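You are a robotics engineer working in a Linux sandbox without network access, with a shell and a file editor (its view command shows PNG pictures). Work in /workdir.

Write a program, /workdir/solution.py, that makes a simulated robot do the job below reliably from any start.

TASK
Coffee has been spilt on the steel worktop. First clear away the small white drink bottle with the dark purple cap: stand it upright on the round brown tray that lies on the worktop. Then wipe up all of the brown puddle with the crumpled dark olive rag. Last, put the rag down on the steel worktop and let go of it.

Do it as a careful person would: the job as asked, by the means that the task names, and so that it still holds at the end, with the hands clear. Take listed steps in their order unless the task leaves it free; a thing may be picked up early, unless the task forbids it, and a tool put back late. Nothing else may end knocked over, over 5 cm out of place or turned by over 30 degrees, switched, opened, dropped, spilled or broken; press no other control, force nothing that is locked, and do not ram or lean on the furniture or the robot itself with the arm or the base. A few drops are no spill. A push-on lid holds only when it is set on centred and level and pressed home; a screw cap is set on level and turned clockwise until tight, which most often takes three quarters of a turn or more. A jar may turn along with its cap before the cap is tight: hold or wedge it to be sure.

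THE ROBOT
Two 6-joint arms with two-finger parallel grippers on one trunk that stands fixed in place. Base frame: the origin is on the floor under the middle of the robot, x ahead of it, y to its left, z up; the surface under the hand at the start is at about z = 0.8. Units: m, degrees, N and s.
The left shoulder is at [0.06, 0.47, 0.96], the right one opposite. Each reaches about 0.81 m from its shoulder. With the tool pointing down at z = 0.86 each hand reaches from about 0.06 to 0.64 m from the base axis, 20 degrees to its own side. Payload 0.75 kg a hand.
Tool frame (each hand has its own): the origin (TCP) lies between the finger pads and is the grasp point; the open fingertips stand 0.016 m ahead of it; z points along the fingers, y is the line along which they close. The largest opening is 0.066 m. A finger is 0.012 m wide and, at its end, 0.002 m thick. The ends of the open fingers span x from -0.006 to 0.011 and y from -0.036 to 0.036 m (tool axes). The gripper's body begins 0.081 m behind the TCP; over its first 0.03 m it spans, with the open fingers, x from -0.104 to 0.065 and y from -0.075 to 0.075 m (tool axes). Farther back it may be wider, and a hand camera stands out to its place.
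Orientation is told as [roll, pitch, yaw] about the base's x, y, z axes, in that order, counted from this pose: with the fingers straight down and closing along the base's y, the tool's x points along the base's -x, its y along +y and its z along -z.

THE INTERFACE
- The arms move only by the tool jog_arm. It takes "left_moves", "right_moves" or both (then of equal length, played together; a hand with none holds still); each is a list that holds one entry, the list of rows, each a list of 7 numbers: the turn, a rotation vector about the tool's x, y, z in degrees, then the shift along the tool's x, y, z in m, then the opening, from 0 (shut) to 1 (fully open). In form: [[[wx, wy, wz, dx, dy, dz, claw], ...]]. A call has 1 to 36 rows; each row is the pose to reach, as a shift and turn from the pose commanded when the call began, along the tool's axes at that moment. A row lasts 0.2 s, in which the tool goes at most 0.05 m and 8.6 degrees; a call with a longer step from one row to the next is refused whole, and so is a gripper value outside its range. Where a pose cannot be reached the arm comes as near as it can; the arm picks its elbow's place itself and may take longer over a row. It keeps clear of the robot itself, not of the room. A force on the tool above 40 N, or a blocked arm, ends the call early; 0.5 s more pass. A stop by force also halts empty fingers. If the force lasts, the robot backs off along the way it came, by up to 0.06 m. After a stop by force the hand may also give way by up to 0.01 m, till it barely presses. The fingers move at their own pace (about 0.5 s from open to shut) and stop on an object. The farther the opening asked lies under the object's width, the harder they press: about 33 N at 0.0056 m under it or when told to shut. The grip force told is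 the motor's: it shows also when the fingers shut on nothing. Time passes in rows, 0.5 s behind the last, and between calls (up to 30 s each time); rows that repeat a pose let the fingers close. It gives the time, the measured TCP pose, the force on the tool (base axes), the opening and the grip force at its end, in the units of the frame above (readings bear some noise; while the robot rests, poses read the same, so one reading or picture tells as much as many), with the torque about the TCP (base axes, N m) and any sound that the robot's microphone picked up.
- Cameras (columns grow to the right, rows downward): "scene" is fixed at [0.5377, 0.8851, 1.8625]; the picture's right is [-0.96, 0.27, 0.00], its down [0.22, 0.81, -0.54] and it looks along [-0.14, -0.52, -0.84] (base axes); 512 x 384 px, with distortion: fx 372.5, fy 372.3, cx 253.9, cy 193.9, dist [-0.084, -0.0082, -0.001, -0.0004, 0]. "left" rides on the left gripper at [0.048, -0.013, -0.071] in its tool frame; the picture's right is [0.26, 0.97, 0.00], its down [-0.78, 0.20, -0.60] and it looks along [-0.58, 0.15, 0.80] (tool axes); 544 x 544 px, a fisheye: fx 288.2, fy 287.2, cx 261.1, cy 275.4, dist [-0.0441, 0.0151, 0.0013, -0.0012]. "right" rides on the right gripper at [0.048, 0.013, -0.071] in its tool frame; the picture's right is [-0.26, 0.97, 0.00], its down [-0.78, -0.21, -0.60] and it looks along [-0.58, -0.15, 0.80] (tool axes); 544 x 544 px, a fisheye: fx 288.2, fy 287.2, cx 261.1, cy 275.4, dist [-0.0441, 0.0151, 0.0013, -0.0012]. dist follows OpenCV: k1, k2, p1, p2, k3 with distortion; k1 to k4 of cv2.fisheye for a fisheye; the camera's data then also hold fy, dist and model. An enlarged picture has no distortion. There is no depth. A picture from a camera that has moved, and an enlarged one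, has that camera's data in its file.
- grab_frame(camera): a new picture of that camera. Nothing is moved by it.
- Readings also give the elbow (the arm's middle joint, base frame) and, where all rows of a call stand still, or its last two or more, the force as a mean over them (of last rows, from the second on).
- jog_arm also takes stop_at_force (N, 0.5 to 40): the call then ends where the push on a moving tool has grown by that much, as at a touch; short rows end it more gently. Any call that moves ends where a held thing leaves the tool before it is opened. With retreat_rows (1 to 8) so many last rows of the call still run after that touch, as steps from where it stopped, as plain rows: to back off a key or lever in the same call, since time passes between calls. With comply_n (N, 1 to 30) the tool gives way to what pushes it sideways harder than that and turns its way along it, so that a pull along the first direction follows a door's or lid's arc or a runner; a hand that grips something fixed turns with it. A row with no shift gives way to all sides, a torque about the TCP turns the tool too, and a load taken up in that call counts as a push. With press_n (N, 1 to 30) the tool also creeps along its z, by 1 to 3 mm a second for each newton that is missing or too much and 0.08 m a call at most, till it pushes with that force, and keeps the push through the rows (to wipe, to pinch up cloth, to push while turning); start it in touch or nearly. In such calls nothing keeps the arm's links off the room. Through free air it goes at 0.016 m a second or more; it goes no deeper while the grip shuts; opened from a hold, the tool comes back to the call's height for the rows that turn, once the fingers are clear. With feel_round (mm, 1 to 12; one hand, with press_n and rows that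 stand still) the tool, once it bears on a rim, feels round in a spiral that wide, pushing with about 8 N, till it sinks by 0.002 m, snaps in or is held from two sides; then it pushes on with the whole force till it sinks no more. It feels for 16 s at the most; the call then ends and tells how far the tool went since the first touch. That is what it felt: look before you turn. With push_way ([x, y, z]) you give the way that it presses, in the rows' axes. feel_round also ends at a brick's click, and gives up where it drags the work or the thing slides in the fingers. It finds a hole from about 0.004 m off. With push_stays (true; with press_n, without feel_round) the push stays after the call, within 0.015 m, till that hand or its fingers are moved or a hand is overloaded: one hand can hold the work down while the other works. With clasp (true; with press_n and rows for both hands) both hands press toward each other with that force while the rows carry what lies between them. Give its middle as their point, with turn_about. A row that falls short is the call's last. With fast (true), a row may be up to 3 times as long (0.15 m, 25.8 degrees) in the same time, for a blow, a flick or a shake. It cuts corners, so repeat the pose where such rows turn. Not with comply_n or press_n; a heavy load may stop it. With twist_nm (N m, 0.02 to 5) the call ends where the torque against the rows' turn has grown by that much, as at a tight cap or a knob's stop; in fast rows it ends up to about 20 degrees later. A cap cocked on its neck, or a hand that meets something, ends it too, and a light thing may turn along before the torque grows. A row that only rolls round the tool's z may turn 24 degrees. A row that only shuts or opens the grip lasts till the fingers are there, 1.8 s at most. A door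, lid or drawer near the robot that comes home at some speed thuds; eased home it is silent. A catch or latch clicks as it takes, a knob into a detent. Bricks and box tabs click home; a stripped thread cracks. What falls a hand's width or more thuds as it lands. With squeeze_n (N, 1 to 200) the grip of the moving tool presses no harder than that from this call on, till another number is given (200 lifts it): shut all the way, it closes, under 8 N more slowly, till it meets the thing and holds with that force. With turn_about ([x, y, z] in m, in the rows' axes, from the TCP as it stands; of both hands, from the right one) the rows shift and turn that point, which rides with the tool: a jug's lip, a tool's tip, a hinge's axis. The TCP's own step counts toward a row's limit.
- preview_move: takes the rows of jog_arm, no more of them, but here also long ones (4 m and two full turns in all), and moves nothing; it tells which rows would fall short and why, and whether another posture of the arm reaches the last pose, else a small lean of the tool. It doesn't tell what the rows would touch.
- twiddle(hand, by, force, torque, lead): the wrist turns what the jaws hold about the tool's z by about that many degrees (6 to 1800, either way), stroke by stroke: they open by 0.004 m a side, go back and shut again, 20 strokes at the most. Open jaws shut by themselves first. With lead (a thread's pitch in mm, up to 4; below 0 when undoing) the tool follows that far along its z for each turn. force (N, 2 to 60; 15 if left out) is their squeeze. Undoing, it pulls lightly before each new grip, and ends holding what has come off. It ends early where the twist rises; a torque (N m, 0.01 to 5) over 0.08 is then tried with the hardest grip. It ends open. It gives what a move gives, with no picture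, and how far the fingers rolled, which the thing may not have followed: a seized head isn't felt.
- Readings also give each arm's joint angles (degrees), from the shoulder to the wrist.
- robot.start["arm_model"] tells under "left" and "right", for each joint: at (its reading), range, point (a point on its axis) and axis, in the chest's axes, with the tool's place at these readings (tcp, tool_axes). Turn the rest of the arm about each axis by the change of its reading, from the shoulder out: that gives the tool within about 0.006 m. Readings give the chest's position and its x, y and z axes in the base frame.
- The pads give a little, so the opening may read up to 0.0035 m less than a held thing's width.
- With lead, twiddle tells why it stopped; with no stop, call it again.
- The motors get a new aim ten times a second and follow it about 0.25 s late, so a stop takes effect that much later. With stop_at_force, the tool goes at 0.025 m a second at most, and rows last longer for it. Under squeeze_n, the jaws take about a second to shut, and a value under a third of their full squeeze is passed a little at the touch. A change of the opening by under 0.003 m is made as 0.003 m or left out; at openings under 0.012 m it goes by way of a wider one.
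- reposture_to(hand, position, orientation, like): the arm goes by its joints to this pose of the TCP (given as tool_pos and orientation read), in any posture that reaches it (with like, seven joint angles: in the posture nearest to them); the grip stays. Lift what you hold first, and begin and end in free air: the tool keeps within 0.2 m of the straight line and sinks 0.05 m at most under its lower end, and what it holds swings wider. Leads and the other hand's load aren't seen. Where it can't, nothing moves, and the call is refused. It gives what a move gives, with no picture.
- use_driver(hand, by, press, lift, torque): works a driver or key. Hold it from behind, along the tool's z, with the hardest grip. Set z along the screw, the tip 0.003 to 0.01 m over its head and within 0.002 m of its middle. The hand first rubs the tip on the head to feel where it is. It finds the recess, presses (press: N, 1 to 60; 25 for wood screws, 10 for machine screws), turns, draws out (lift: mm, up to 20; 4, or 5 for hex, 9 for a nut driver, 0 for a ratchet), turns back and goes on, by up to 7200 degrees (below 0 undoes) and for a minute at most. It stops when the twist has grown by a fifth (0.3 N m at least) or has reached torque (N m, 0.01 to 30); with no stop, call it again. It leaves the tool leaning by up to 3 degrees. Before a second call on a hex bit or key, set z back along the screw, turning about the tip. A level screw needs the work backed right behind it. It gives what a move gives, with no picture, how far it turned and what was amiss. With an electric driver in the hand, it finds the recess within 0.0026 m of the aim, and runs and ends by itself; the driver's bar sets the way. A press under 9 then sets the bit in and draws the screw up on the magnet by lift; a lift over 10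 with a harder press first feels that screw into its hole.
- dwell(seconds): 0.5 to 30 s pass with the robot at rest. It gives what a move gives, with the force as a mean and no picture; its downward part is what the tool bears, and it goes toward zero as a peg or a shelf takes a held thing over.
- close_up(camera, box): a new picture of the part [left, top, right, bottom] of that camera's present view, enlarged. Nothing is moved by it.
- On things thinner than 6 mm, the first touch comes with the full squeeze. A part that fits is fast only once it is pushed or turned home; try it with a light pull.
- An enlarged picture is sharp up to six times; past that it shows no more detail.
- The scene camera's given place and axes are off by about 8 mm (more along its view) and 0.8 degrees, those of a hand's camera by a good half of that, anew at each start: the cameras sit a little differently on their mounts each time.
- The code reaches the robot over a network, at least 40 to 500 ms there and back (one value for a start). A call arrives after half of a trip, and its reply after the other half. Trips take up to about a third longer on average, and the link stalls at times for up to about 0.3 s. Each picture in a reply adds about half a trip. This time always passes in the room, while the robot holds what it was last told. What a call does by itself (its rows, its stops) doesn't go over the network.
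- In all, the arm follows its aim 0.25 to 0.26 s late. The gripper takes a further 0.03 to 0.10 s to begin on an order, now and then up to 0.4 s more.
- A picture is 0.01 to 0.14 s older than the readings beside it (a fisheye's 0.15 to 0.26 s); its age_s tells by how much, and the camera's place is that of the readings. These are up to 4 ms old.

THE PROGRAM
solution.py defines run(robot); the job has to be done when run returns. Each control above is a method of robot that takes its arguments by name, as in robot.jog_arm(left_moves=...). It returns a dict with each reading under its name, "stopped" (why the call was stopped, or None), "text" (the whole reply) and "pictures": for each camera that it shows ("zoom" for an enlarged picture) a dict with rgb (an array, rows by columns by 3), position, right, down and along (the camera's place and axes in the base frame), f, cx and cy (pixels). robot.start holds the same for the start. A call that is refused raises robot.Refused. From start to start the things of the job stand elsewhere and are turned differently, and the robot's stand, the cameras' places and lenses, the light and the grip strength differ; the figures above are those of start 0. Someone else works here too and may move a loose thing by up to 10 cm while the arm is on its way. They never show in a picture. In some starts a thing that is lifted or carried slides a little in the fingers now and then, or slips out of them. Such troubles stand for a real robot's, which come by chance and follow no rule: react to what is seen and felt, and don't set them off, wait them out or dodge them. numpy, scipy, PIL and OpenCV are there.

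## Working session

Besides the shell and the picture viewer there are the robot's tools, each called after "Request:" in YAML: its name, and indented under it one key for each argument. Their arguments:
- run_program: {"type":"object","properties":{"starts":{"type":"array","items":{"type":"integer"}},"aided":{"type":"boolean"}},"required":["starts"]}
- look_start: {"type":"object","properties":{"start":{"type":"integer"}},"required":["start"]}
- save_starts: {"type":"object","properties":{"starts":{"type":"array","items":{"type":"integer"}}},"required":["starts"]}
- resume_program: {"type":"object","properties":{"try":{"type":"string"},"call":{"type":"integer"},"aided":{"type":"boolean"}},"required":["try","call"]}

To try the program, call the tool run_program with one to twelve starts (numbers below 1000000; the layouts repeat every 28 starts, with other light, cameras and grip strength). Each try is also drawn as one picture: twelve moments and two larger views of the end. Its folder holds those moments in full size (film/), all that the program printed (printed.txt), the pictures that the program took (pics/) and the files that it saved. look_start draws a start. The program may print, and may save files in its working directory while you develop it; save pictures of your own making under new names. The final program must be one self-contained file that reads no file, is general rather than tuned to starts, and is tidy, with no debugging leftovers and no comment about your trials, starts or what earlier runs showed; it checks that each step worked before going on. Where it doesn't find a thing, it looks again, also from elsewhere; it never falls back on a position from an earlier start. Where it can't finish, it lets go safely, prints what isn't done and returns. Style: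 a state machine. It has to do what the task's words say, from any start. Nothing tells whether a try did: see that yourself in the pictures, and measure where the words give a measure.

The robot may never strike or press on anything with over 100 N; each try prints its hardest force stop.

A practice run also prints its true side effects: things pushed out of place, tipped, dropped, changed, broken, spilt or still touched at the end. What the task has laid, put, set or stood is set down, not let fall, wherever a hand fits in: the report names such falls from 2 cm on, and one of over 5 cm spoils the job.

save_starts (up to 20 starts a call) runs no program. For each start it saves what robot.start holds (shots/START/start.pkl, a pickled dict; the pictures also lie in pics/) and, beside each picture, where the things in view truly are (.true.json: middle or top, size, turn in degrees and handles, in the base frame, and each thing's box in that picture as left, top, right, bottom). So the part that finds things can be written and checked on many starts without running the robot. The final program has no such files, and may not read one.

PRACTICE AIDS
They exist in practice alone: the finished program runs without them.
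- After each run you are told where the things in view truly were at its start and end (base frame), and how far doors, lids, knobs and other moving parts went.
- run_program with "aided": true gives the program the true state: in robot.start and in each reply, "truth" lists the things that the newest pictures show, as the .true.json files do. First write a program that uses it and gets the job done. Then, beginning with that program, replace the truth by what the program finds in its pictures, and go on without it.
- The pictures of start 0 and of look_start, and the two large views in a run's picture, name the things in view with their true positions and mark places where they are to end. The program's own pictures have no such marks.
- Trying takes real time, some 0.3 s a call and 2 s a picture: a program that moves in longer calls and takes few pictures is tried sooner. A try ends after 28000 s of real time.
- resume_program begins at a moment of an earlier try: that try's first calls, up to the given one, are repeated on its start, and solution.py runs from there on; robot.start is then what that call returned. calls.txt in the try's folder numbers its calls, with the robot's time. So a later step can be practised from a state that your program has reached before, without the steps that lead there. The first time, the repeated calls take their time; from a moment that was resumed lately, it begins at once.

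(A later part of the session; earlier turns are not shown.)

```bash
cd /workdir && cat build.sh && wc -l src/* dev/* && cat src/10_head.py src/20_vision.py
```

```text
#!/bin/bash
cd /workdir
if [ "$1" = final ]; then cat src/*.py > solution.py; else cat src/*.py dev/trace.py "$@" > solution.py; fi
python3 -m py_compile solution.py && wc -l solution.py
   64 src/10_head.py
  299 src/20_vision.py
  131 src/30_hand.py
  308 src/40_job.py
   39 dev/base0.py
    1 dev/bottleonly.py
   38 dev/cam0.py
   16 dev/e1.py
   26 dev/e2.py
   21 dev/e3.py
   23 dev/e4.py
   20 dev/e5.py
   50 dev/e6.py
   11 dev/endpics.py
   13 dev/load.py
   16 dev/mont.py
   14 dev/o1.py
    3 dev/onepass.py
   20 dev/st1.py
   13 dev/t_area.py
   20 dev/t_area2.py
   36 dev/t_cap.py
   28 dev/t_lens.py
   11 dev/t_mask.py
   12 dev/t_mask2.py
   32 dev/t_stain.py
   21 dev/t_tips.py
   52 dev/trace.py
   11 dev/views.py
 1349 total
"""Stand the drink bottle on the tray, wipe up the coffee with the rag, put the rag down.

The job is a state machine (class Job): every state does one step, checks its result and
names the next state. Lengths are in metres and angles in degrees, in the base frame.
"""
from collections import Counter

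import cv2
import numpy as np
from scipy import ndimage
from scipy.optimize import least_squares
from scipy.spatial import cKDTree
from scipy.spatial.transform import Rotation

# The worktop and the things of the job.
TOP_Z = 0.8
WORK_X, WORK_Y = (0.15, 0.80), (-0.45, 0.50)    # the part of the room that is searched
FARTHEST_X = 0.72                               # nothing farther off can be worked on
CAP_RADIUS, CAP_HEIGHT = 0.0198, 0.021
CAP_ABOVE_FOOT = 0.18                           # middle of the cap over the bottle's foot
BOTTLE_RADIUS = 0.0315
TRAY_RADIUS, TRAY_RIM, TRAY_FLOOR = 0.178, 0.024, 0.005
RAG_HEIGHT, RAG_SPREAD = 0.04, 0.12

# The robot.
SHOULDER = {"left": np.array([0.06, 0.47, 0.96]), "right": np.array([0.06, -0.47, 0.96])}
WRIST_TO_TCP, WRIST_REACH = 0.2, 0.585
WORK_REACH = 0.70                               # from the shoulder, with the hand on the worktop
TIP_CORNER = np.array([0.008, 0.033, 0.016])    # an open finger's inner corner, in the tool frame
TOOL_DOWN = np.diag([-1.0, 1.0, -1.0])
UP = np.array([0.0, 0.0, 1.0])

# How the job is done.
OVER_BOTTLE, OVER_RAG = 1.10, 0.94              # heights of the TCP for travel
LIFT = 0.040                                    # the carried bottle just clears the tray's rim
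ON_TRAY = 0.10                                  # the bottle ends this near the tray's middle
LANE, WIPE_MARGIN = 0.03, 0.025
TOUCH, PINCH_PRESS = 4, 5                       # forces in N
LOOK_SPOTS = [(0.36, -0.15), (0.36, 0.0), (0.36, -0.3), (0.5, -0.25), (0.5, 0.0), (0.54, -0.13)]


def unit(v):
    return v / np.linalg.norm(v, axis=-1, keepdims=True)


def at_height(point, z):
    return np.array([point[0], point[1], z])


def flat_distance(a, b):
    return float(np.hypot(a[0] - b[0], a[1] - b[1]))


def across(axis):
    """Two unit vectors square to the axis and to each other."""
    u = unit(np.cross(axis, np.eye(3)[np.argmin(np.abs(axis))]))
    return u, np.cross(axis, u)


def circle(count):
    angles = np.linspace(0, 2 * np.pi, count, endpoint=False)
    return np.stack([np.cos(angles), np.sin(angles)], -1)


# ---------------------------------------------------------------- pictures

class View:
    """A picture with its camera: maps between pixels and the base frame."""

    # What the open fingers and the gripper hide in the right hand's picture, as directions
    # (pixels from the lens centre over the focal length). The left hand's is its mirror image.
    GRIPPER = np.array([(-1.2, 0.08), (-0.68, 0.06), (-0.33, -0.20), (-0.24, -0.16), (-0.30, 0.80),
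                        (0.58, 0.66), (0.36, 0.05), (0.22, -0.34), (0.62, -0.28), (1.2, -0.22),
                        (1.2, 1.2), (-1.2, 1.2)])

    def __init__(self, picture, camera):
        self.camera = camera
        self.rgb = np.ascontiguousarray(picture["rgb"])
        self.position = np.array(picture["position"], float)
        self.axes = np.array([picture["right"], picture["down"], picture["along"]], float).T
        self.focal = np.array([picture["f"], picture.get("fy", picture["f"])])
        self.centre = np.array([picture["cx"], picture["cy"]])
        self.dist = np.array(picture.get("dist", np.zeros(5)), float)
        self.fisheye = picture.get("model") == "fisheye"

    def _fisheye_gain(self, angle):
        return np.polyval([*self.dist[::-1], 1.0], angle ** 2)

    def _distort(self, xy):
        k1, k2, p1, p2, k3 = self.dist
        x, y = xy[..., 0], xy[..., 1]
        r2 = x * x + y * y
        gain = 1 + r2 * (k1 + r2 * (k2 + r2 * k3))
        return np.stack([x * gain + 2 * p1 * x * y + p2 * (r2 + 2 * x * x),
                         y * gain + p1 * (r2 + 2 * y * y) + 2 * p2 * x * y], -1)

    def project(self, points):
        """Pixels of points; what the lens can't see lands far outside the picture."""
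        q = (np.asarray(points, float) - self.position) @ self.axes
        off_axis = np.hypot(q[..., 0], q[..., 1]) + 1e-12
        angle = np.arctan2(off_axis, q[..., 2])
        if self.fisheye:
            xy = q[..., :2] * (angle * self._fisheye_gain(angle) / off_axis)[..., None]
        else:
            xy = self._distort(q[..., :2] / np.maximum(q[..., 2:], 1e-3))
        return np.where((angle < 1.02)[..., None], xy * self.focal + self.centre, -1e4)

    def rays(self, pixels):
        xy = (np.asarray(pixels, float) - self.centre) / self.focal
        if self.fisheye:
            radius = np.linalg.norm(xy, axis=-1, keepdims=True) + 1e-12
            angle = radius
            for _ in range(8):
                angle = radius / self._fisheye_gain(angle)
            q = np.concatenate([xy * np.sin(angle) / radius, np.cos(angle)], -1)
        else:
            ideal = xy
            for _ in range(10):
                ideal = ideal + xy - self._distort(ideal)
            q = np.concatenate([ideal, np.ones_like(ideal[..., :1])], -1)
        return unit(q @ self.axes.T)

    def on_plane(self, ray, z):
        return self.position + ray * (z - self.position[2]) / min(ray[2], -0.02)

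    def clear_pixels(self):
        """Mask of the pixels that show the room rather than the camera's own hand."""
        mask = np.ones(self.rgb.shape[:2], np.uint8)
        if self.fisheye:
            outline = self.GRIPPER * [1 if self.camera == "right" else -1, 1]
            cv2.fillPoly(mask, [np.int32(outline * self.focal + self.centre)], 0)
        return mask

    def log_colour(self, blur):
        return cv2.GaussianBlur(np.log(self.rgb.astype(np.float32) + 8), (0, 0), blur)


class TopView:
    """A picture redrawn as seen from above, true to scale in the plane at height z."""

    def __init__(self, view, z, cell, x_range=WORK_X, y_range=WORK_Y):
        self.cell = cell
        x, y = np.meshgrid(np.arange(*x_range, cell), np.arange(*y_range, cell), indexing="ij")
        self.xy = np.stack([x, y], -1)
        pixels = view.project(np.stack([x, y, np.full_like(x, z)], -1)).astype(np.float32)
        self.colour = cv2.remap(view.log_colour(0.8), pixels, None, cv2.INTER_LINEAR)
        clear = cv2.remap(view.clear_pixels(), pixels, None, cv2.INTER_NEAREST)
        self.seen = cv2.erode(clear, np.ones((3, 3), np.uint8)) > 0
        red, green, blue = np.moveaxis(self.colour, -1, 0)
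        self.light = (red + green + blue) / 3
        self.redness, self.yellowness = red - green, green - blue

    def distance_to(self, point):
        return np.linalg.norm(self.xy - np.asarray(point)[:2], axis=-1)

    def disc(self, radius):
        size = 2 * int(round(radius / self.cell)) + 1
        return cv2.getStructuringElement(cv2.MORPH_ELLIPSE, (size, size))

    def morph(self, mask, operation, radius):
        return cv2.morphologyEx(mask.astype(np.uint8), operation, self.disc(radius)) > 0

    def patches(self, mask, least_area):
        labels, count = ndimage.label(mask)
        sizes = np.bincount(labels.ravel()) * self.cell ** 2
        return [ndimage.binary_fill_holes(labels == k)
                for k in range(1, count + 1) if sizes[k] >= least_area]

    def surroundings(self, patch, near, far):
        distance = ndimage.distance_transform_edt(~patch) * self.cell
        return (distance > near) & (distance <= far)

    def excess(self, channel, width):
        """How far the channel rises over its level nearby, for things narrower than the width."""
        size = int(width / self.cell) | 1
        known = np.where(self.seen, channel, np.inf)
        level = ndimage.minimum_filter(ndimage.median_filter(known, 5), size)
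        level = ndimage.maximum_filter(np.where(self.seen & np.isfinite(level), level, -np.inf), size)
        return np.where(self.seen & np.isfinite(level), channel - level, 0.0)


# ---------------------------------------------------------------- finding things

def find_lens(view, attitude, stated):
    """The true place of a hand's camera in the tool frame, from where it sees the open fingertips.
    None if they don't stand out from what lies behind them."""
    cell = 0.0004
    x, y = np.meshgrid(np.arange(-0.02, 0.03, cell), np.arange(-0.06, 0.06, cell), indexing="ij")
    plane = np.stack([x, y, np.full_like(x, TIP_CORNER[2])], -1)
    pixels = view.project(view.position + (plane - stated) @ attitude.T).astype(np.float32)
    light = np.minimum(cv2.remap(view.log_colour(0.8), pixels, None, cv2.INTER_LINEAR).mean(-1), np.log(110))
    up, out = np.meshgrid(np.arange(-35, 13) * cell, np.arange(-12, 36) * cell, indexing="ij")
    beside_finger = (up > -0.37 * out) | (out < np.maximum(0, -0.5 * (up + 0.01)))
    corners = []
    for way in (1, -1):
        half = np.s_[:, ::way]
        outer = np.s_[:, light.shape[1] // 2:]
        match = cv2.matchTemplate(np.float32(light[half][outer]), np.float32(beside_finger), cv2.TM_CCOEFF_NORMED)
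        if match.max() < 0.75:
            return None
        row, column = np.unravel_index(np.argmax(match), match.shape)
        corners.append(plane[half][outer][row + 35, column + 12])
    scale = 2 * TIP_CORNER[1] / (corners[0][1] - corners[1][1])
    lens = TIP_CORNER * [1, 0, 1] - scale * (np.mean(corners, 0) - stated)
    return lens if abs(corners[0][0] - corners[1][0]) < 0.003 and np.linalg.norm(lens - stated) < 0.02 else None


def purple_outlines(view):
    """The outline of each purple patch in the picture, as rays."""
    red, green, blue = np.moveaxis(view.log_colour(1.3), -1, 0)
    purple = (blue + red - 2 * green > 0.15) & (blue - green > -0.06)
    purple = cv2.morphologyEx(purple.astype(np.uint8), cv2.MORPH_CLOSE, np.ones((3, 3), np.uint8))
    outlines = []
    for contour in cv2.findContours(purple, cv2.RETR_EXTERNAL, cv2.CHAIN_APPROX_NONE)[0]:
        if cv2.contourArea(contour) < 30:
            continue
        patch = cv2.drawContours(np.zeros_like(purple), [contour], -1, 1, cv2.FILLED)
        size = int(cv2.distanceTransform(patch, cv2.DIST_L2, 3).max() / 2) * 2 + 1
        patch = cv2.morphologyEx(patch, cv2.MORPH_OPEN,
                                 cv2.getStructuringElement(cv2.MORPH_ELLIPSE, (size // 2 | 1,) * 2))
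        pieces = cv2.findContours(patch, cv2.RETR_EXTERNAL, cv2.CHAIN_APPROX_NONE)[0]
        if pieces:
            outlines.append(view.rays(max(pieces, key=cv2.contourArea)[:, 0]))
    return outlines


def fit_cap(view, outline, axis=UP):
    """Middle of the cap whose silhouette fits the outline, and the misfit relative to its radius."""
    sight = unit(outline.mean(0))
    plane = np.array(across(sight))
    ways = circle(24)

    def extent(rays):
        return ((rays @ plane.T) / (rays @ sight)[:, None] @ ways.T).max(0)

    seen = extent(outline)
    rim = CAP_RADIUS * circle(48) @ np.array(across(axis))
    shape = np.vstack([rim + axis * CAP_HEIGHT / 2, rim - axis * CAP_HEIGHT / 2])
    fit = least_squares(lambda c: (extent(shape + c) - seen) / seen.mean(),
                        sight * CAP_RADIUS / seen.mean(), loss="soft_l1", f_scale=0.04)
    return view.position + fit.x, float(np.sqrt(np.mean(fit.fun ** 2)))


def whiteness(view, points):
    """The share of the points that show something much lighter than the cap, and not strongly coloured."""
    pixels = np.round(view.project(points)).astype(int)
    inside = np.all((pixels >= 0) & (pixels < view.rgb.shape[1::-1]), axis=1)
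    colours = view.rgb[pixels[inside, 1], pixels[inside, 0]].astype(float)
    if len(colours) == 0:
        return 0.0
    return float(np.mean((colours[:, 1] > 45) & (colours.min(1) > 0.35 * colours.max(1))))


def find_cap(view):
    """Middle of the upright bottle's cap, or None. Near the camera it comes from the cap's
    apparent size, farther off from the height at which a standing bottle has its cap."""
    best, least = None, 1.0
    for outline in purple_outlines(view):
        cap, misfit = fit_cap(view, outline)
        distance = np.linalg.norm(cap - view.position)
        standing = view.on_plane(unit(cap - view.position), TOP_Z + CAP_ABOVE_FOOT)
        if distance < 0.22:
            wrongness = abs(cap[2] - standing[2]) / 0.05
        else:
            cap = standing
            wrongness = abs(np.log(np.linalg.norm(cap - view.position) / distance)) / 0.45
        wrongness = max(wrongness, misfit / 0.16)
        body = cap - np.linspace(0.035, 0.06, 6)[:, None] * UP
        in_reach = WORK_X[0] < cap[0] < WORK_X[1] and WORK_Y[0] < cap[1] < WORK_Y[1]
        if in_reach and wrongness < least and whiteness(view, body) > 0.6:
            best, least = cap, wrongness
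    return best


def find_tray(view):
    """Middle of the tray (a dark disc of known size with lighter steel round it), or None."""
    top = TopView(view, TOP_Z + TRAY_RIM / 2, 0.005, (WORK_X[0] - 0.1, WORK_X[1] + 0.2),
                  (WORK_Y[0] - 0.1, WORK_Y[1] + 0.2))
    light = np.where(top.seen, top.light, np.nan)
    votes = np.zeros(light.shape)
    ways = circle(72)
    for way in ways:
        inner, outer = (ndimage.shift(light, -np.round(way * radius / top.cell), order=0, cval=np.nan)
                        for radius in (TRAY_RADIUS - 0.012, TRAY_RADIUS + 0.02))
        votes += np.nan_to_num(np.clip((outer - inner) / 0.6, -0.5, 1))
    votes = ndimage.gaussian_filter(votes / len(ways), 1.5)
    peak = np.unravel_index(np.argmax(votes), votes.shape)
    return at_height(top.xy[peak], TOP_Z + TRAY_FLOOR) if votes[peak] > 0.4 else None




class Patch:
    """Something that lies on the worktop, as a top view shows it."""

    def __init__(self, top, mask):
        self.points = top.xy[mask]
        self.area = len(self.points) * top.cell ** 2
        self.middle = at_height(self.points.mean(0), TOP_Z)
        self.depth = ndimage.distance_transform_edt(mask)[mask] * top.cell
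        self.core = self.points[self.depth > 0.8 * self.depth.max()].mean(0)
        around = top.surroundings(mask, 0.012, 0.03) & top.seen
        self.redness, self.yellowness, self.light = (
            np.median(channel[mask & top.seen]) - (np.median(channel[around]) if around.any() else np.inf)
            for channel in (top.redness, top.yellowness, top.light))
        paler = top.yellowness[around] < np.median(top.yellowness[mask & top.seen]) - self.yellowness / 2
        self.enclosed = paler.sum() / max(around.sum(), 1)


def view_round(view, spot, z, radius):
    return TopView(view, z, 0.003, (spot[0] - radius, spot[0] + radius), (spot[1] - radius, spot[1] + radius))


def worktop_patches(view, spot, z, tray):
    """The patches near a spot that are darker and yellower than the steel round them."""
    top = view_round(view, spot, z, 0.32)
    top.seen &= top.distance_to(tray) > TRAY_RADIUS
    mask = (top.excess(top.yellowness, 0.18) > 0.13) & (top.excess(-top.light, 0.18) > 0.25)
    mask = top.morph(top.morph(mask, cv2.MORPH_CLOSE, 0.003), cv2.MORPH_OPEN, 0.004)
    patches = [Patch(top, patch) for patch in top.patches(mask, 5e-4)]
    return [patch for patch in patches if patch.enclosed > 0.85 and patch.middle[0] < FARTHEST_X
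            and flat_distance(patch.middle, spot) < 0.2]


def find_puddle(view, spot, tray):
    """The largest coffee-brown patch near the spot, or None."""
    brown = [patch for patch in worktop_patches(view, spot, TOP_Z, tray)
             if patch.light < -0.3 and patch.redness > 0.2 and patch.yellowness > 1.1 * patch.redness]
    return max(brown, key=lambda patch: patch.area, default=None)


def find_rag(view, spot, tray):
    """The broadest dark olive patch of the rag's size near the spot, or None. Coffee may have browned it."""
    olive = [patch for patch in worktop_patches(view, spot, TOP_Z + RAG_HEIGHT / 2, tray)
             if 0.008 < patch.area < 0.045 and patch.depth.max() > 0.025 and patch.light < -0.45
             and patch.yellowness > 0.18 and patch.redness < 0.55 * patch.yellowness]
    return max(olive, key=lambda patch: patch.depth.max(), default=None)


def rag_lies_at(view, spot):
    """Whether the spot looks like the rag all round, against the lightest steel nearby."""
    top = view_round(view, spot, TOP_Z + RAG_HEIGHT / 2, 0.15)
    under = top.seen & (top.distance_to(spot) < 0.025)
    if not under.any():
        return False
    return np.mean(top.light[under] < np.percentile(top.light[top.seen], 85) - 0.35) > 0.9


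def find_stains(view, spill):
    """The places at and near the spill that are still browner than the steel round them."""
    top = view_round(view, spill.middle, TOP_Z, np.ptp(spill.points, axis=0).max() / 2 + 0.09)
    away = cKDTree(spill.points).query(top.xy)[0]
    top.seen &= away < 0.06
    x, y = np.moveaxis(top.xy - spill.middle[:2], -1, 0)
    terms = np.stack([np.ones_like(x), x, y, x * x, x * y, y * y], -1)
    tint = ndimage.gaussian_filter(top.redness + top.yellowness, 0.8)
    steel = top.seen
    for _ in range(6):
        brown = tint - terms @ np.linalg.lstsq(terms[steel], tint[steel], rcond=None)[0]
        steel = top.seen & (np.abs(brown) < 3 * np.median(np.abs(brown[top.seen])))
    inside = ndimage.binary_erosion(top.seen)
    stains = [top.xy[patch] for patch in top.patches(top.seen & (brown > 0.07), 2e-5) if inside[patch].all()]
    return np.vstack(stains) if stains else None
```

```bash
cd /workdir && cat src/30_hand.py src/40_job.py dev/trace.py dev/onepass.py dev/bottleonly.py
```

```text
# ---------------------------------------------------------------- moving

class Hand:
    """One arm with its gripper and camera. Moves are steps from the measured pose, so that
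    repeating a move takes out what the soft joints have left undone."""

    MOST_ROWS = 36

    def __init__(self, robot, name):
        self.robot, self.name = robot, name
        self.shoulder = SHOULDER[name]
        self.claw = 1.0
        self._read(robot.start)
        self._brightest = View(robot.start["pictures"][name], name)
        self._stated_lens = self.lens = (self._brightest.position - self.position) @ self.attitude
        self._first_attitude = self.attitude

    def _read(self, reply):
        self.position = np.array(reply[f"{self.name}_tool_pos"], float)
        turn = Rotation.from_euler("xyz", reply[f"{self.name}_orientation"], degrees=True)
        self.attitude = turn.as_matrix() @ TOOL_DOWN
        self.opening = reply[f"{self.name}_opening"]
        self.stopped = reply.get("stopped")

    def look(self):
        """The hand's picture, with the camera put where the fingertips show it to be. The fingers
        stand out as what stays dark in all the pictures that were taken with them open."""
        view = View(self.robot.grab_frame(camera=self.name)["pictures"][self.name], self.name)
        if self.opening > 0.065:
            self._brightest.rgb = np.maximum(self._brightest.rgb, view.rgb)
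            lens = find_lens(self._brightest, self._first_attitude, self._stated_lens)
            self.lens = self.lens if lens is None else lens
        view.position = self.position + self.attitude @ self.lens
        return view

    def look_closely(self, points):
        """An enlarged picture of the points, with an exposure of its own."""
        view = self.look()
        pixels = np.clip(view.project(points), 0, view.rgb.shape[1::-1])
        box = [int(edge) for edge in (*pixels.min(0), *pixels.max(0))]
        close = View(self.robot.close_up(camera=self.name, box=box)["pictures"]["zoom"], self.name)
        close.position = view.position
        return close

    def jog(self, shifts, turns=None, **options):
        """Plays rows of shifts and turns, given in base axes. Tells whether all of them ran."""
        shifts = np.asarray(shifts, float)
        turns = np.zeros_like(shifts) if turns is None else turns
        rows = np.column_stack([turns @ self.attitude, shifts @ self.attitude, np.full(len(shifts), self.claw)])
        self._read(self.robot.jog_arm(**{f"{self.name}_moves": [rows.tolist()]}, **options))
        return self.stopped is None

    def move(self, point, attitude=None, pace=0.04):
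        """Goes straight to a pose, easing in and out, by at most the pace in a row."""
        attitude = self.attitude if attitude is None else attitude
        shift = point - self.position
        turn = Rotation.from_matrix(attitude @ self.attitude.T).as_rotvec(degrees=True)
        length = max(np.linalg.norm(shift), np.linalg.norm(turn) / 200)
        count = int(np.clip(np.ceil(1.5 * length / pace), 1, self.MOST_ROWS - 1))
        share = np.minimum(np.arange(1, count + 2) / count, 1)[:, None]
        share = share ** 2 * (3 - 2 * share)
        return self.jog(share * shift, share * turn)

    def settle(self, point, attitude=None, within=0.004, pace=0.04):
        """Moves to a pose and corrects till the hand has got there. Tells whether it has."""
        attitude = self.attitude if attitude is None else attitude
        for _ in range(6):
            if not self.move(point, attitude, pace):
                return False
            if np.linalg.norm(point - self.position) < within:
                return True
        return np.linalg.norm(point - self.position) < within + 0.005

    def travel(self, point, attitude, height):
        """Goes to a pose by a way that first rises to the height."""
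        if self.position[2] < height - 0.02 and not self.move(at_height(self.position, height)):
            return False
        return self.settle(point, attitude, within=0.025)

    def press_down(self, force, lowest):
        """Sinks till the hand bears on something with the force. Tells whether it does."""
        for call in range(12):
            before = self.position[2]
            if before < lowest or not self.jog(np.zeros((14, 3)), **self._pressing(force)):
                return False
            if call > 0 and before - self.position[2] < 0.0015:
                return True
        return False

    def _pressing(self, force):
        return {"press_n": force, "push_way": (-UP @ self.attitude).tolist()}

    def sweep(self, path, force):
        """Slides along the corners of a level path while pressing down. Tells whether it got through."""
        corners = np.vstack([self.position[:2], path])
        rows = np.vstack([np.linspace(a, b, int(np.linalg.norm(b - a) / 0.015) + 2)[1:]
                          for a, b in zip(corners, corners[1:])])
        start = corners[0]
        for part in np.array_split(rows, len(rows) // self.MOST_ROWS + 1):
            if not self.jog(np.column_stack([part - start, np.zeros(len(part))]), **self._pressing(force)):
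                return False
            start = part[-1]
        return True

    def grip(self, claw, force=None):
        """Opens or shuts the fingers, pressing down if a force is given, and waits till they rest."""
        self.claw = claw
        self.jog(np.zeros((6, 3)), **(self._pressing(force) if force else {}))
        for _ in range(4):
            before = self.opening
            self.jog(np.zeros((1, 3)))
            if abs(self.opening - before) < 0.001:
                break

    def bearing(self, point):
        return np.degrees(np.arctan2(point[1] - self.shoulder[1], point[0] - self.shoulder[0]))

    def facing(self, point, tilt):
        """The attitude with the fingers tilted from straight down, away from the shoulder."""
        return Rotation.from_euler("yz", [-tilt, self.bearing(point)], degrees=True).as_matrix() @ TOOL_DOWN

    def reaches(self, point, tilt):
        wrist = point - WRIST_TO_TCP * self.facing(point, tilt)[:, 2]
        return np.linalg.norm(wrist - self.shoulder) < WRIST_REACH

    def tilt_for(self, points, least, most):
        """The smallest tilt with which the hand reaches all the points, or None."""
        return next((tilt for tilt in range(least, most + 1, 5)
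                     if all(self.reaches(point, tilt) for point in points)), None)


# ---------------------------------------------------------------- the job

class GiveUp(Exception):
    """The job can't be finished."""


def wiping_path(points):
    """Corners of two crossing zigzags that cover the points and a margin round them."""
    middle = points.mean(0)
    axes = np.linalg.eigh(np.cov((points - middle).T) + 1e-9 * np.eye(2))[1].T
    corners = []
    for lanes, strokes in (axes, axes[::-1]):
        side, along = (points - middle) @ lanes, (points - middle) @ strokes
        count = int(np.ceil(np.ptp(side) / LANE)) + 1
        for number, offset in enumerate(np.linspace(side.min(), side.max(), count)):
            near = along[np.abs(side - offset) <= max(LANE, np.abs(side - offset).min())]
            ends = [near.min() - WIPE_MARGIN, near.max() + WIPE_MARGIN]
            corners += [middle + offset * lanes + end * strokes for end in ends[::1 if number % 2 else -1]]
    return np.array(corners)


class Job:
    """The state machine. Each state returns the next one; the last returns None."""

    MOST_VISITS = 8

    def __init__(self, robot):
        self.robot = robot
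        self.left, self.right = Hand(robot, "left"), Hand(robot, "right")
        self.cap = self.tray = self.spill = self.stains = self.rag = self.dry_side = None
        self.carrier, self.tilt, self.cap_z = self.left, None, None
        self.undone = ["stand the bottle on the tray", "wipe up the puddle", "put the rag down"]

    def run(self):
        state, visits = self.find_bottle, Counter()
        try:
            while state is not None:
                visits[state.__name__] += 1
                if visits[state.__name__] > self.MOST_VISITS:
                    raise GiveUp(f"no success at the step '{state.__name__}'")
                state = state()
            print("Done: the bottle stands on the tray, the puddle is wiped up, the rag is put down.")
        except (GiveUp, self.robot.Refused) as trouble:
            print(f"Stopped: {trouble}. Not done: {', '.join(self.undone)}.")
            self.let_go_safely()

    # ---- looking and keeping clear

    def look_at_scene(self):
        return View(self.robot.grab_frame(camera="scene")["pictures"]["scene"], "scene")

    def work_pose(self, spot, z):
        """The right hand's pose at a spot, or at the nearest place that it reaches. The farther out
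        it works, the more it leans back, which keeps its bracket off the things at the back."""
        hand = self.right
        way = at_height(spot, 0) - at_height(hand.shoulder, 0)
        spot = at_height(hand.shoulder + unit(way) * min(np.linalg.norm(way), WORK_REACH), z)
        least = int(np.interp(spot[0], (0.45, 0.65), (0, 35)))
        return spot, hand.facing(spot, hand.tilt_for([spot], least, 45) or least)

    def point_at(self, spot):
        """Holds the right hand high, with its fingers pointing at a spot on the worktop."""
        spot, attitude = self.work_pose(spot, TOP_Z)
        self.right.travel(spot - 0.24 * attitude[:, 2], attitude, OVER_RAG)

    def look_down(self, spot):
        self.point_at(spot)
        return self.right.look()

    def park(self, hand):
        place = at_height(hand.shoulder + [0.21, 0, 0], OVER_BOTTLE)
        if flat_distance(hand.position, place) > 0.04:
            hand.travel(place, hand.facing(place, 0), OVER_BOTTLE)

    def back_off(self, hand):
        """Opens the hand and draws it back along its fingers and up."""
        hand.grip(1.0)
        away = hand.position - 0.1 * hand.attitude[:, 2]
        hand.move(at_height(away, max(away[2], hand.position[2] + 0.05)))

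    def let_go_safely(self):
        for hand in (self.left, self.right):
            try:
                if hand.claw < 1:
                    hand.press_down(TOUCH, TOP_Z)
                    self.back_off(hand)
                self.park(hand)
            except self.robot.Refused:
                pass

    # ---- the bottle

    def bottle_views(self):
        """Pictures of the worktop from one place after another."""
        for hand, other, place in ((self.left, self.right, (0.28, 0.14)), (self.right, self.left, (0.28, -0.2)),
                                   (self.left, self.right, (0.25, 0.28)), (self.left, self.right, (0.30, 0.02))):
            self.park(other)
            place = at_height(place, OVER_BOTTLE)
            hand.travel(place, hand.facing(place, 25), OVER_BOTTLE)
            yield hand.look()
            yield self.look_at_scene()

    def find_bottle(self):
        self.cap = tray = None
        for view in self.bottle_views():
            self.cap = find_cap(view) if self.cap is None else self.cap
            seen = find_tray(view)
            tray = tray if seen is None else seen
            if self.cap is not None and tray is not None and view.camera == "scene":
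                self.tray = tray
                return self.hover_by_cap
        raise GiveUp("no tray in sight" if tray is None else "no upright bottle in sight")

    def hover_by_cap(self):
        """Brings the hand's camera near the cap and sees where it really is."""
        hand = self.carrier
        self.tilt = hand.tilt_for([self.cap + LIFT * UP, self.tray + (CAP_ABOVE_FOOT + LIFT) * UP], 40, 85)
        if self.tilt is None:
            raise GiveUp("the bottle is out of reach")
        attitude = hand.facing(self.cap, self.tilt)
        place = self.cap - 0.12 * attitude[:, 2]
        hand.travel(at_height(place, max(place[2], self.cap[2] + 0.07)), attitude, self.cap[2] + 0.07)
        expected, self.cap = self.cap, find_cap(hand.look())
        if self.cap is None:
            return self.find_bottle
        if flat_distance(self.cap, self.tray) < ON_TRAY:
            return self.check_bottle
        return self.hover_by_cap if flat_distance(self.cap, expected) > 0.04 else self.grasp_cap

    def grasp_cap(self):
        """Closes in on the cap by sight and shuts the fingers on it."""
        hand = self.carrier
        attitude = hand.facing(self.cap, self.tilt)
        for gap in (0.05, 0.0, 0.0, 0.0):
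            arrived = hand.settle(self.cap - gap * attitude[:, 2], attitude, within=0.003, pace=0.02)
            cap = find_cap(hand.look())
            if not arrived or cap is None or np.linalg.norm(cap - self.cap) > 0.03:
                self.back_off(hand)
                return self.find_bottle
            self.cap = cap
            if np.linalg.norm(cap - hand.position) < 0.004:
                break
        hand.grip(0.0)
        self.cap_z = hand.position[2]
        return self.carry_bottle if abs(hand.opening - 2 * CAP_RADIUS) < 0.006 else self.recover_bottle

    def holds_bottle(self):
        return self.carrier.opening > CAP_RADIUS

    def carry_bottle(self):
        """Carries the bottle upright, just over the tray's rim, in stages that keep its height."""
        hand, height = self.carrier, self.cap_z + LIFT
        upright, bearing = hand.attitude, hand.bearing(hand.position)
        hand.settle(at_height(hand.position, height), upright, within=0.008, pace=0.012)
        for stage in range(12):
            if not self.holds_bottle():
                return self.recover_bottle
            if flat_distance(hand.position, self.tray) < 0.03:
                self.update_tray()
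                if flat_distance(hand.position, self.tray) < 0.05:
                    return self.set_bottle_down
            way = at_height(self.tray - hand.position, 0)
            place = at_height(hand.position + unit(way) * min(np.linalg.norm(way), 0.07 if stage else 0.02), height)
            swing = Rotation.from_euler("z", hand.bearing(place) - bearing, degrees=True).as_matrix()
            if hand.move(place, swing @ upright, pace=0.018) and hand.position[2] < height - 0.008:
                hand.settle(place, swing @ upright, within=0.008, pace=0.012)
        return self.set_bottle_down

    def update_tray(self):
        tray = find_tray(self.look_at_scene())
        self.tray = self.tray if tray is None else tray

    def set_bottle_down(self):
        hand, standing = self.carrier, self.cap_z + TRAY_FLOOR
        landed = hand.press_down(TOUCH, standing - 0.03)
        if not self.holds_bottle():
            return self.recover_bottle
        if not landed:
            return self.carry_bottle
        self.back_off(hand)
        return self.check_bottle

    def recover_bottle(self):
        """The fingers don't hold the cap: frees them and starts over."""
        self.back_off(self.carrier)
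        return self.find_bottle

    def check_bottle(self):
        """Sees that the bottle stands free and upright, well inside the tray."""
        self.cap = find_cap(self.carrier.look())
        self.park(self.carrier)
        self.update_tray()
        if self.cap is None or flat_distance(self.cap, self.tray) > ON_TRAY:
            return self.find_bottle
        self.undone = self.undone[-2:]
        return self.find_spill

    # ---- the puddle and the rag

    def search(self, find, spots):
        """Looks down at one spot after another till the finder has a patch, then looks straight at that."""
        for spot in spots:
            patch = find(self.look_down(spot), spot, self.tray)
            for _ in range(3):
                if patch is None or flat_distance(patch.middle, spot) < 0.03:
                    break
                spot = patch.middle
                patch = find(self.look_down(spot), spot, self.tray)
            if patch is not None:
                return patch
        return None

    def find_spill(self):
        self.spill = self.search(find_puddle, LOOK_SPOTS)
        if self.spill is None:
            raise GiveUp("no puddle in sight")
        self.stains = self.spill.points
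        return self.locate_rag

    def locate_rag(self):
        known = [] if self.rag is None else [self.rag]
        patch = self.search(find_rag, known + LOOK_SPOTS[::-1])
        if patch is None:
            raise GiveUp("no rag in sight")
        self.rag = patch.core
        if self.dry_side is None:
            self.dry_side = unit(patch.middle - self.spill.middle)
        return self.pinch_rag

    def pinch_rag(self):
        """Presses the open fingers on the thick middle of the rag and shuts them."""
        hand = self.right
        spot, attitude = self.work_pose(self.rag, TOP_Z + RAG_HEIGHT / 2)
        hand.settle(spot - 0.14 * attitude[:, 2], attitude, within=0.015)
        patch = find_rag(hand.look(), spot, self.tray)
        if patch is not None:
            if flat_distance(patch.core, self.rag) > 0.03:
                self.rag = patch.core
                return self.locate_rag
            spot, attitude = self.work_pose(patch.core, spot[2])
        hand.settle(spot + 0.05 * UP, attitude, within=0.01, pace=0.02)
        if not rag_lies_at(hand.look(), spot):
            return self.locate_rag
        hand.press_down(PINCH_PRESS, TOP_Z - 0.01)
        hand.grip(0.0, PINCH_PRESS)
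        if self.holds_rag():
            hand.settle(at_height(hand.position, OVER_RAG), within=0.02, pace=0.02)
        return self.wipe if self.holds_rag() else self.recover_rag

    def holds_rag(self):
        return self.right.opening > 0.002

    def recover_rag(self):
        """The fingers don't hold the rag: frees them and looks for it, first where the hand is."""
        self.rag = self.right.position
        self.back_off(self.right)
        return self.locate_rag

    def lower_rag(self, spot):
        """Carries the rag over a spot and lowers it till it bears on the worktop."""
        hand = self.right
        spot, attitude = self.work_pose(spot, TOP_Z + RAG_HEIGHT / 2)
        hand.travel(at_height(spot, OVER_RAG), attitude, OVER_RAG)
        if not self.holds_rag():
            return False
        hand.move(spot + 0.03 * UP, attitude, pace=0.02)
        return self.holds_rag() and hand.press_down(TOUCH, TOP_Z - 0.01) and self.holds_rag()

    def beside_spill(self, distance):
        """A place on the side of the spill where the rag lay, with room for the rag beside the tray."""
        place = self.spill.middle + distance * self.dry_side
        way = at_height(place - self.tray, 0)
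        return place + unit(way) * max(0.0, TRAY_RADIUS + RAG_SPREAD - np.linalg.norm(way))

    def wipe(self):
        """Sets the rag down beside the coffee and rubs it to and fro over all of it."""
        self.update_tray()
        entry = self.beside_spill(np.max((self.spill.points - self.spill.middle[:2]) @ self.dry_side[:2]) + 0.08)
        through = self.lower_rag(entry) and self.right.sweep([*wiping_path(self.stains), entry[:2]], TOUCH)
        if not self.holds_rag():
            return self.recover_rag
        return self.put_rag_down if through else self.wipe

    def put_rag_down(self):
        if not self.lower_rag(self.beside_spill(0.21)):
            return self.put_rag_down if self.holds_rag() else self.recover_rag
        self.rag = self.right.position
        self.back_off(self.right)
        return self.check_worktop

    def check_worktop(self):
        """Sees that no coffee is left and that the rag has stayed on the worktop."""
        self.point_at(self.spill.middle)
        rim = self.spill.middle[:2] + (np.ptp(self.spill.points, axis=0).max() / 2 + 0.06) * circle(16)
        self.stains = find_stains(self.right.look_closely([at_height(point, TOP_Z) for point in rim]), self.spill)
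        if self.stains is not None:
            return self.locate_rag
        self.undone = self.undone[-1:]
        if self.search(find_rag, [self.rag] + LOOK_SPOTS[::-1]) is None:
            raise GiveUp("the rag is not to be seen on the worktop")
        self.park(self.right)
        return None


def run(robot):
    Job(robot).run()


# ---- development trace (not part of the final program)
import pickle as _pk
_plain_run = run
def run(robot):
    log = open("trace.txt", "w"); views = []; states = []; now = {"t": 0, "state": ""}
    def say(*a):
        print(*a, file=log, flush=True)
    def short(t):
        return [(x["name"][:4], x["centre"], x.get("tilt")) for x in t or [] if x["name"][:4] in ("yogh", "serv", "wipi")]
    class Spy:
        start, Refused = robot.start, robot.Refused
        n = 0
        def __getattr__(self, name):
            def call(**kw):
                rep = getattr(robot, name)(**kw); Spy.n += 1
                if name == "jog_arm":
                    h = "left" if "left_moves" in kw else "right"; rows = kw[h + "_moves"][0]; now["t"] = rep["time_s"]
                    say(f"  {Spy.n} t{rep['time_s']} {h[0]} n{len(rows)} d{np.round(rows[-1][3:6], 3)}", rep[h + "_tool_pos"], rep[h + "_orientation"],
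                        "F", rep[h + "_force"], "op", rep[h + "_opening"], rep["stopped"] or "", [l for l in rep["text"].splitlines() if "sound" in l or "heard" in l] or "")
                    if rep["stopped"]: print("STOP", Spy.n, now["state"], rep["stopped"][:90])
                elif "pictures" in rep:
                    say(f"  {Spy.n} {name} {kw}", short(rep.get("truth")))
                    views.append((Spy.n, now["state"], kw["camera"], list(rep["pictures"].values())[0]))
                return rep
            return call
    def wrap(name):
        f = getattr(Job, name)
        def g(self):
            now["state"] = name; say("==", name); states.append(f"{name[:9]}@{Spy.n}"); return f(self)
        g.__name__ = name
        setattr(Job, name, g)
    import inspect as _in
    skip = ("run", "__init__", "let_go_safely", "bottle_views", "holds_bottle", "holds_rag", "update_tray", "look_at_scene")
    for name, f in list(vars(Job).items()):
        if _in.isfunction(f) and name not in skip and not name.startswith(("holds", "_")) and not _in.isgeneratorfunction(f) and len(_in.signature(f).parameters) == 1:
            wrap(name)
    for name in [n for n in globals() if n.startswith(("find_", "rag_lies")) and n != "find_lens"]:
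        def mk(f, name):
            def g(*a, **k):
                r = f(*a, **k)
                say("    ", name, f"{r.middle[:2].round(3)} core {r.core.round(3)} A{r.area*1e4:.0f} d{r.depth.max():.3f} r{r.redness:.2f} y{r.yellowness:.2f} l{r.light:.2f} e{r.enclosed:.2f}" if isinstance(r, Patch) else np.round(r, 4) if isinstance(r, np.ndarray) and r.ndim == 1 else str(np.shape(r) or r))
                return r
            return g
        globals()[name] = mk(globals()[name], name)
    job = Job(Spy())
    try:
        job.run()
    finally:
        print(" ".join(states), "t", now["t"])
        _pk.dump((views, {k: getattr(job, k) if not isinstance(getattr(job, k), Patch) else getattr(job, k).points for k in ("tray", "spill", "rag")}), open("views.pkl", "wb"))
def wiping_path(points):
    m = points.mean(0)
    return np.array([m + [0, 0.03], m - [0, 0.03]])
Job.find_spill = lambda self: None
```

```bash
cd /workdir && ./build.sh
```

```text
854 solution.py
```

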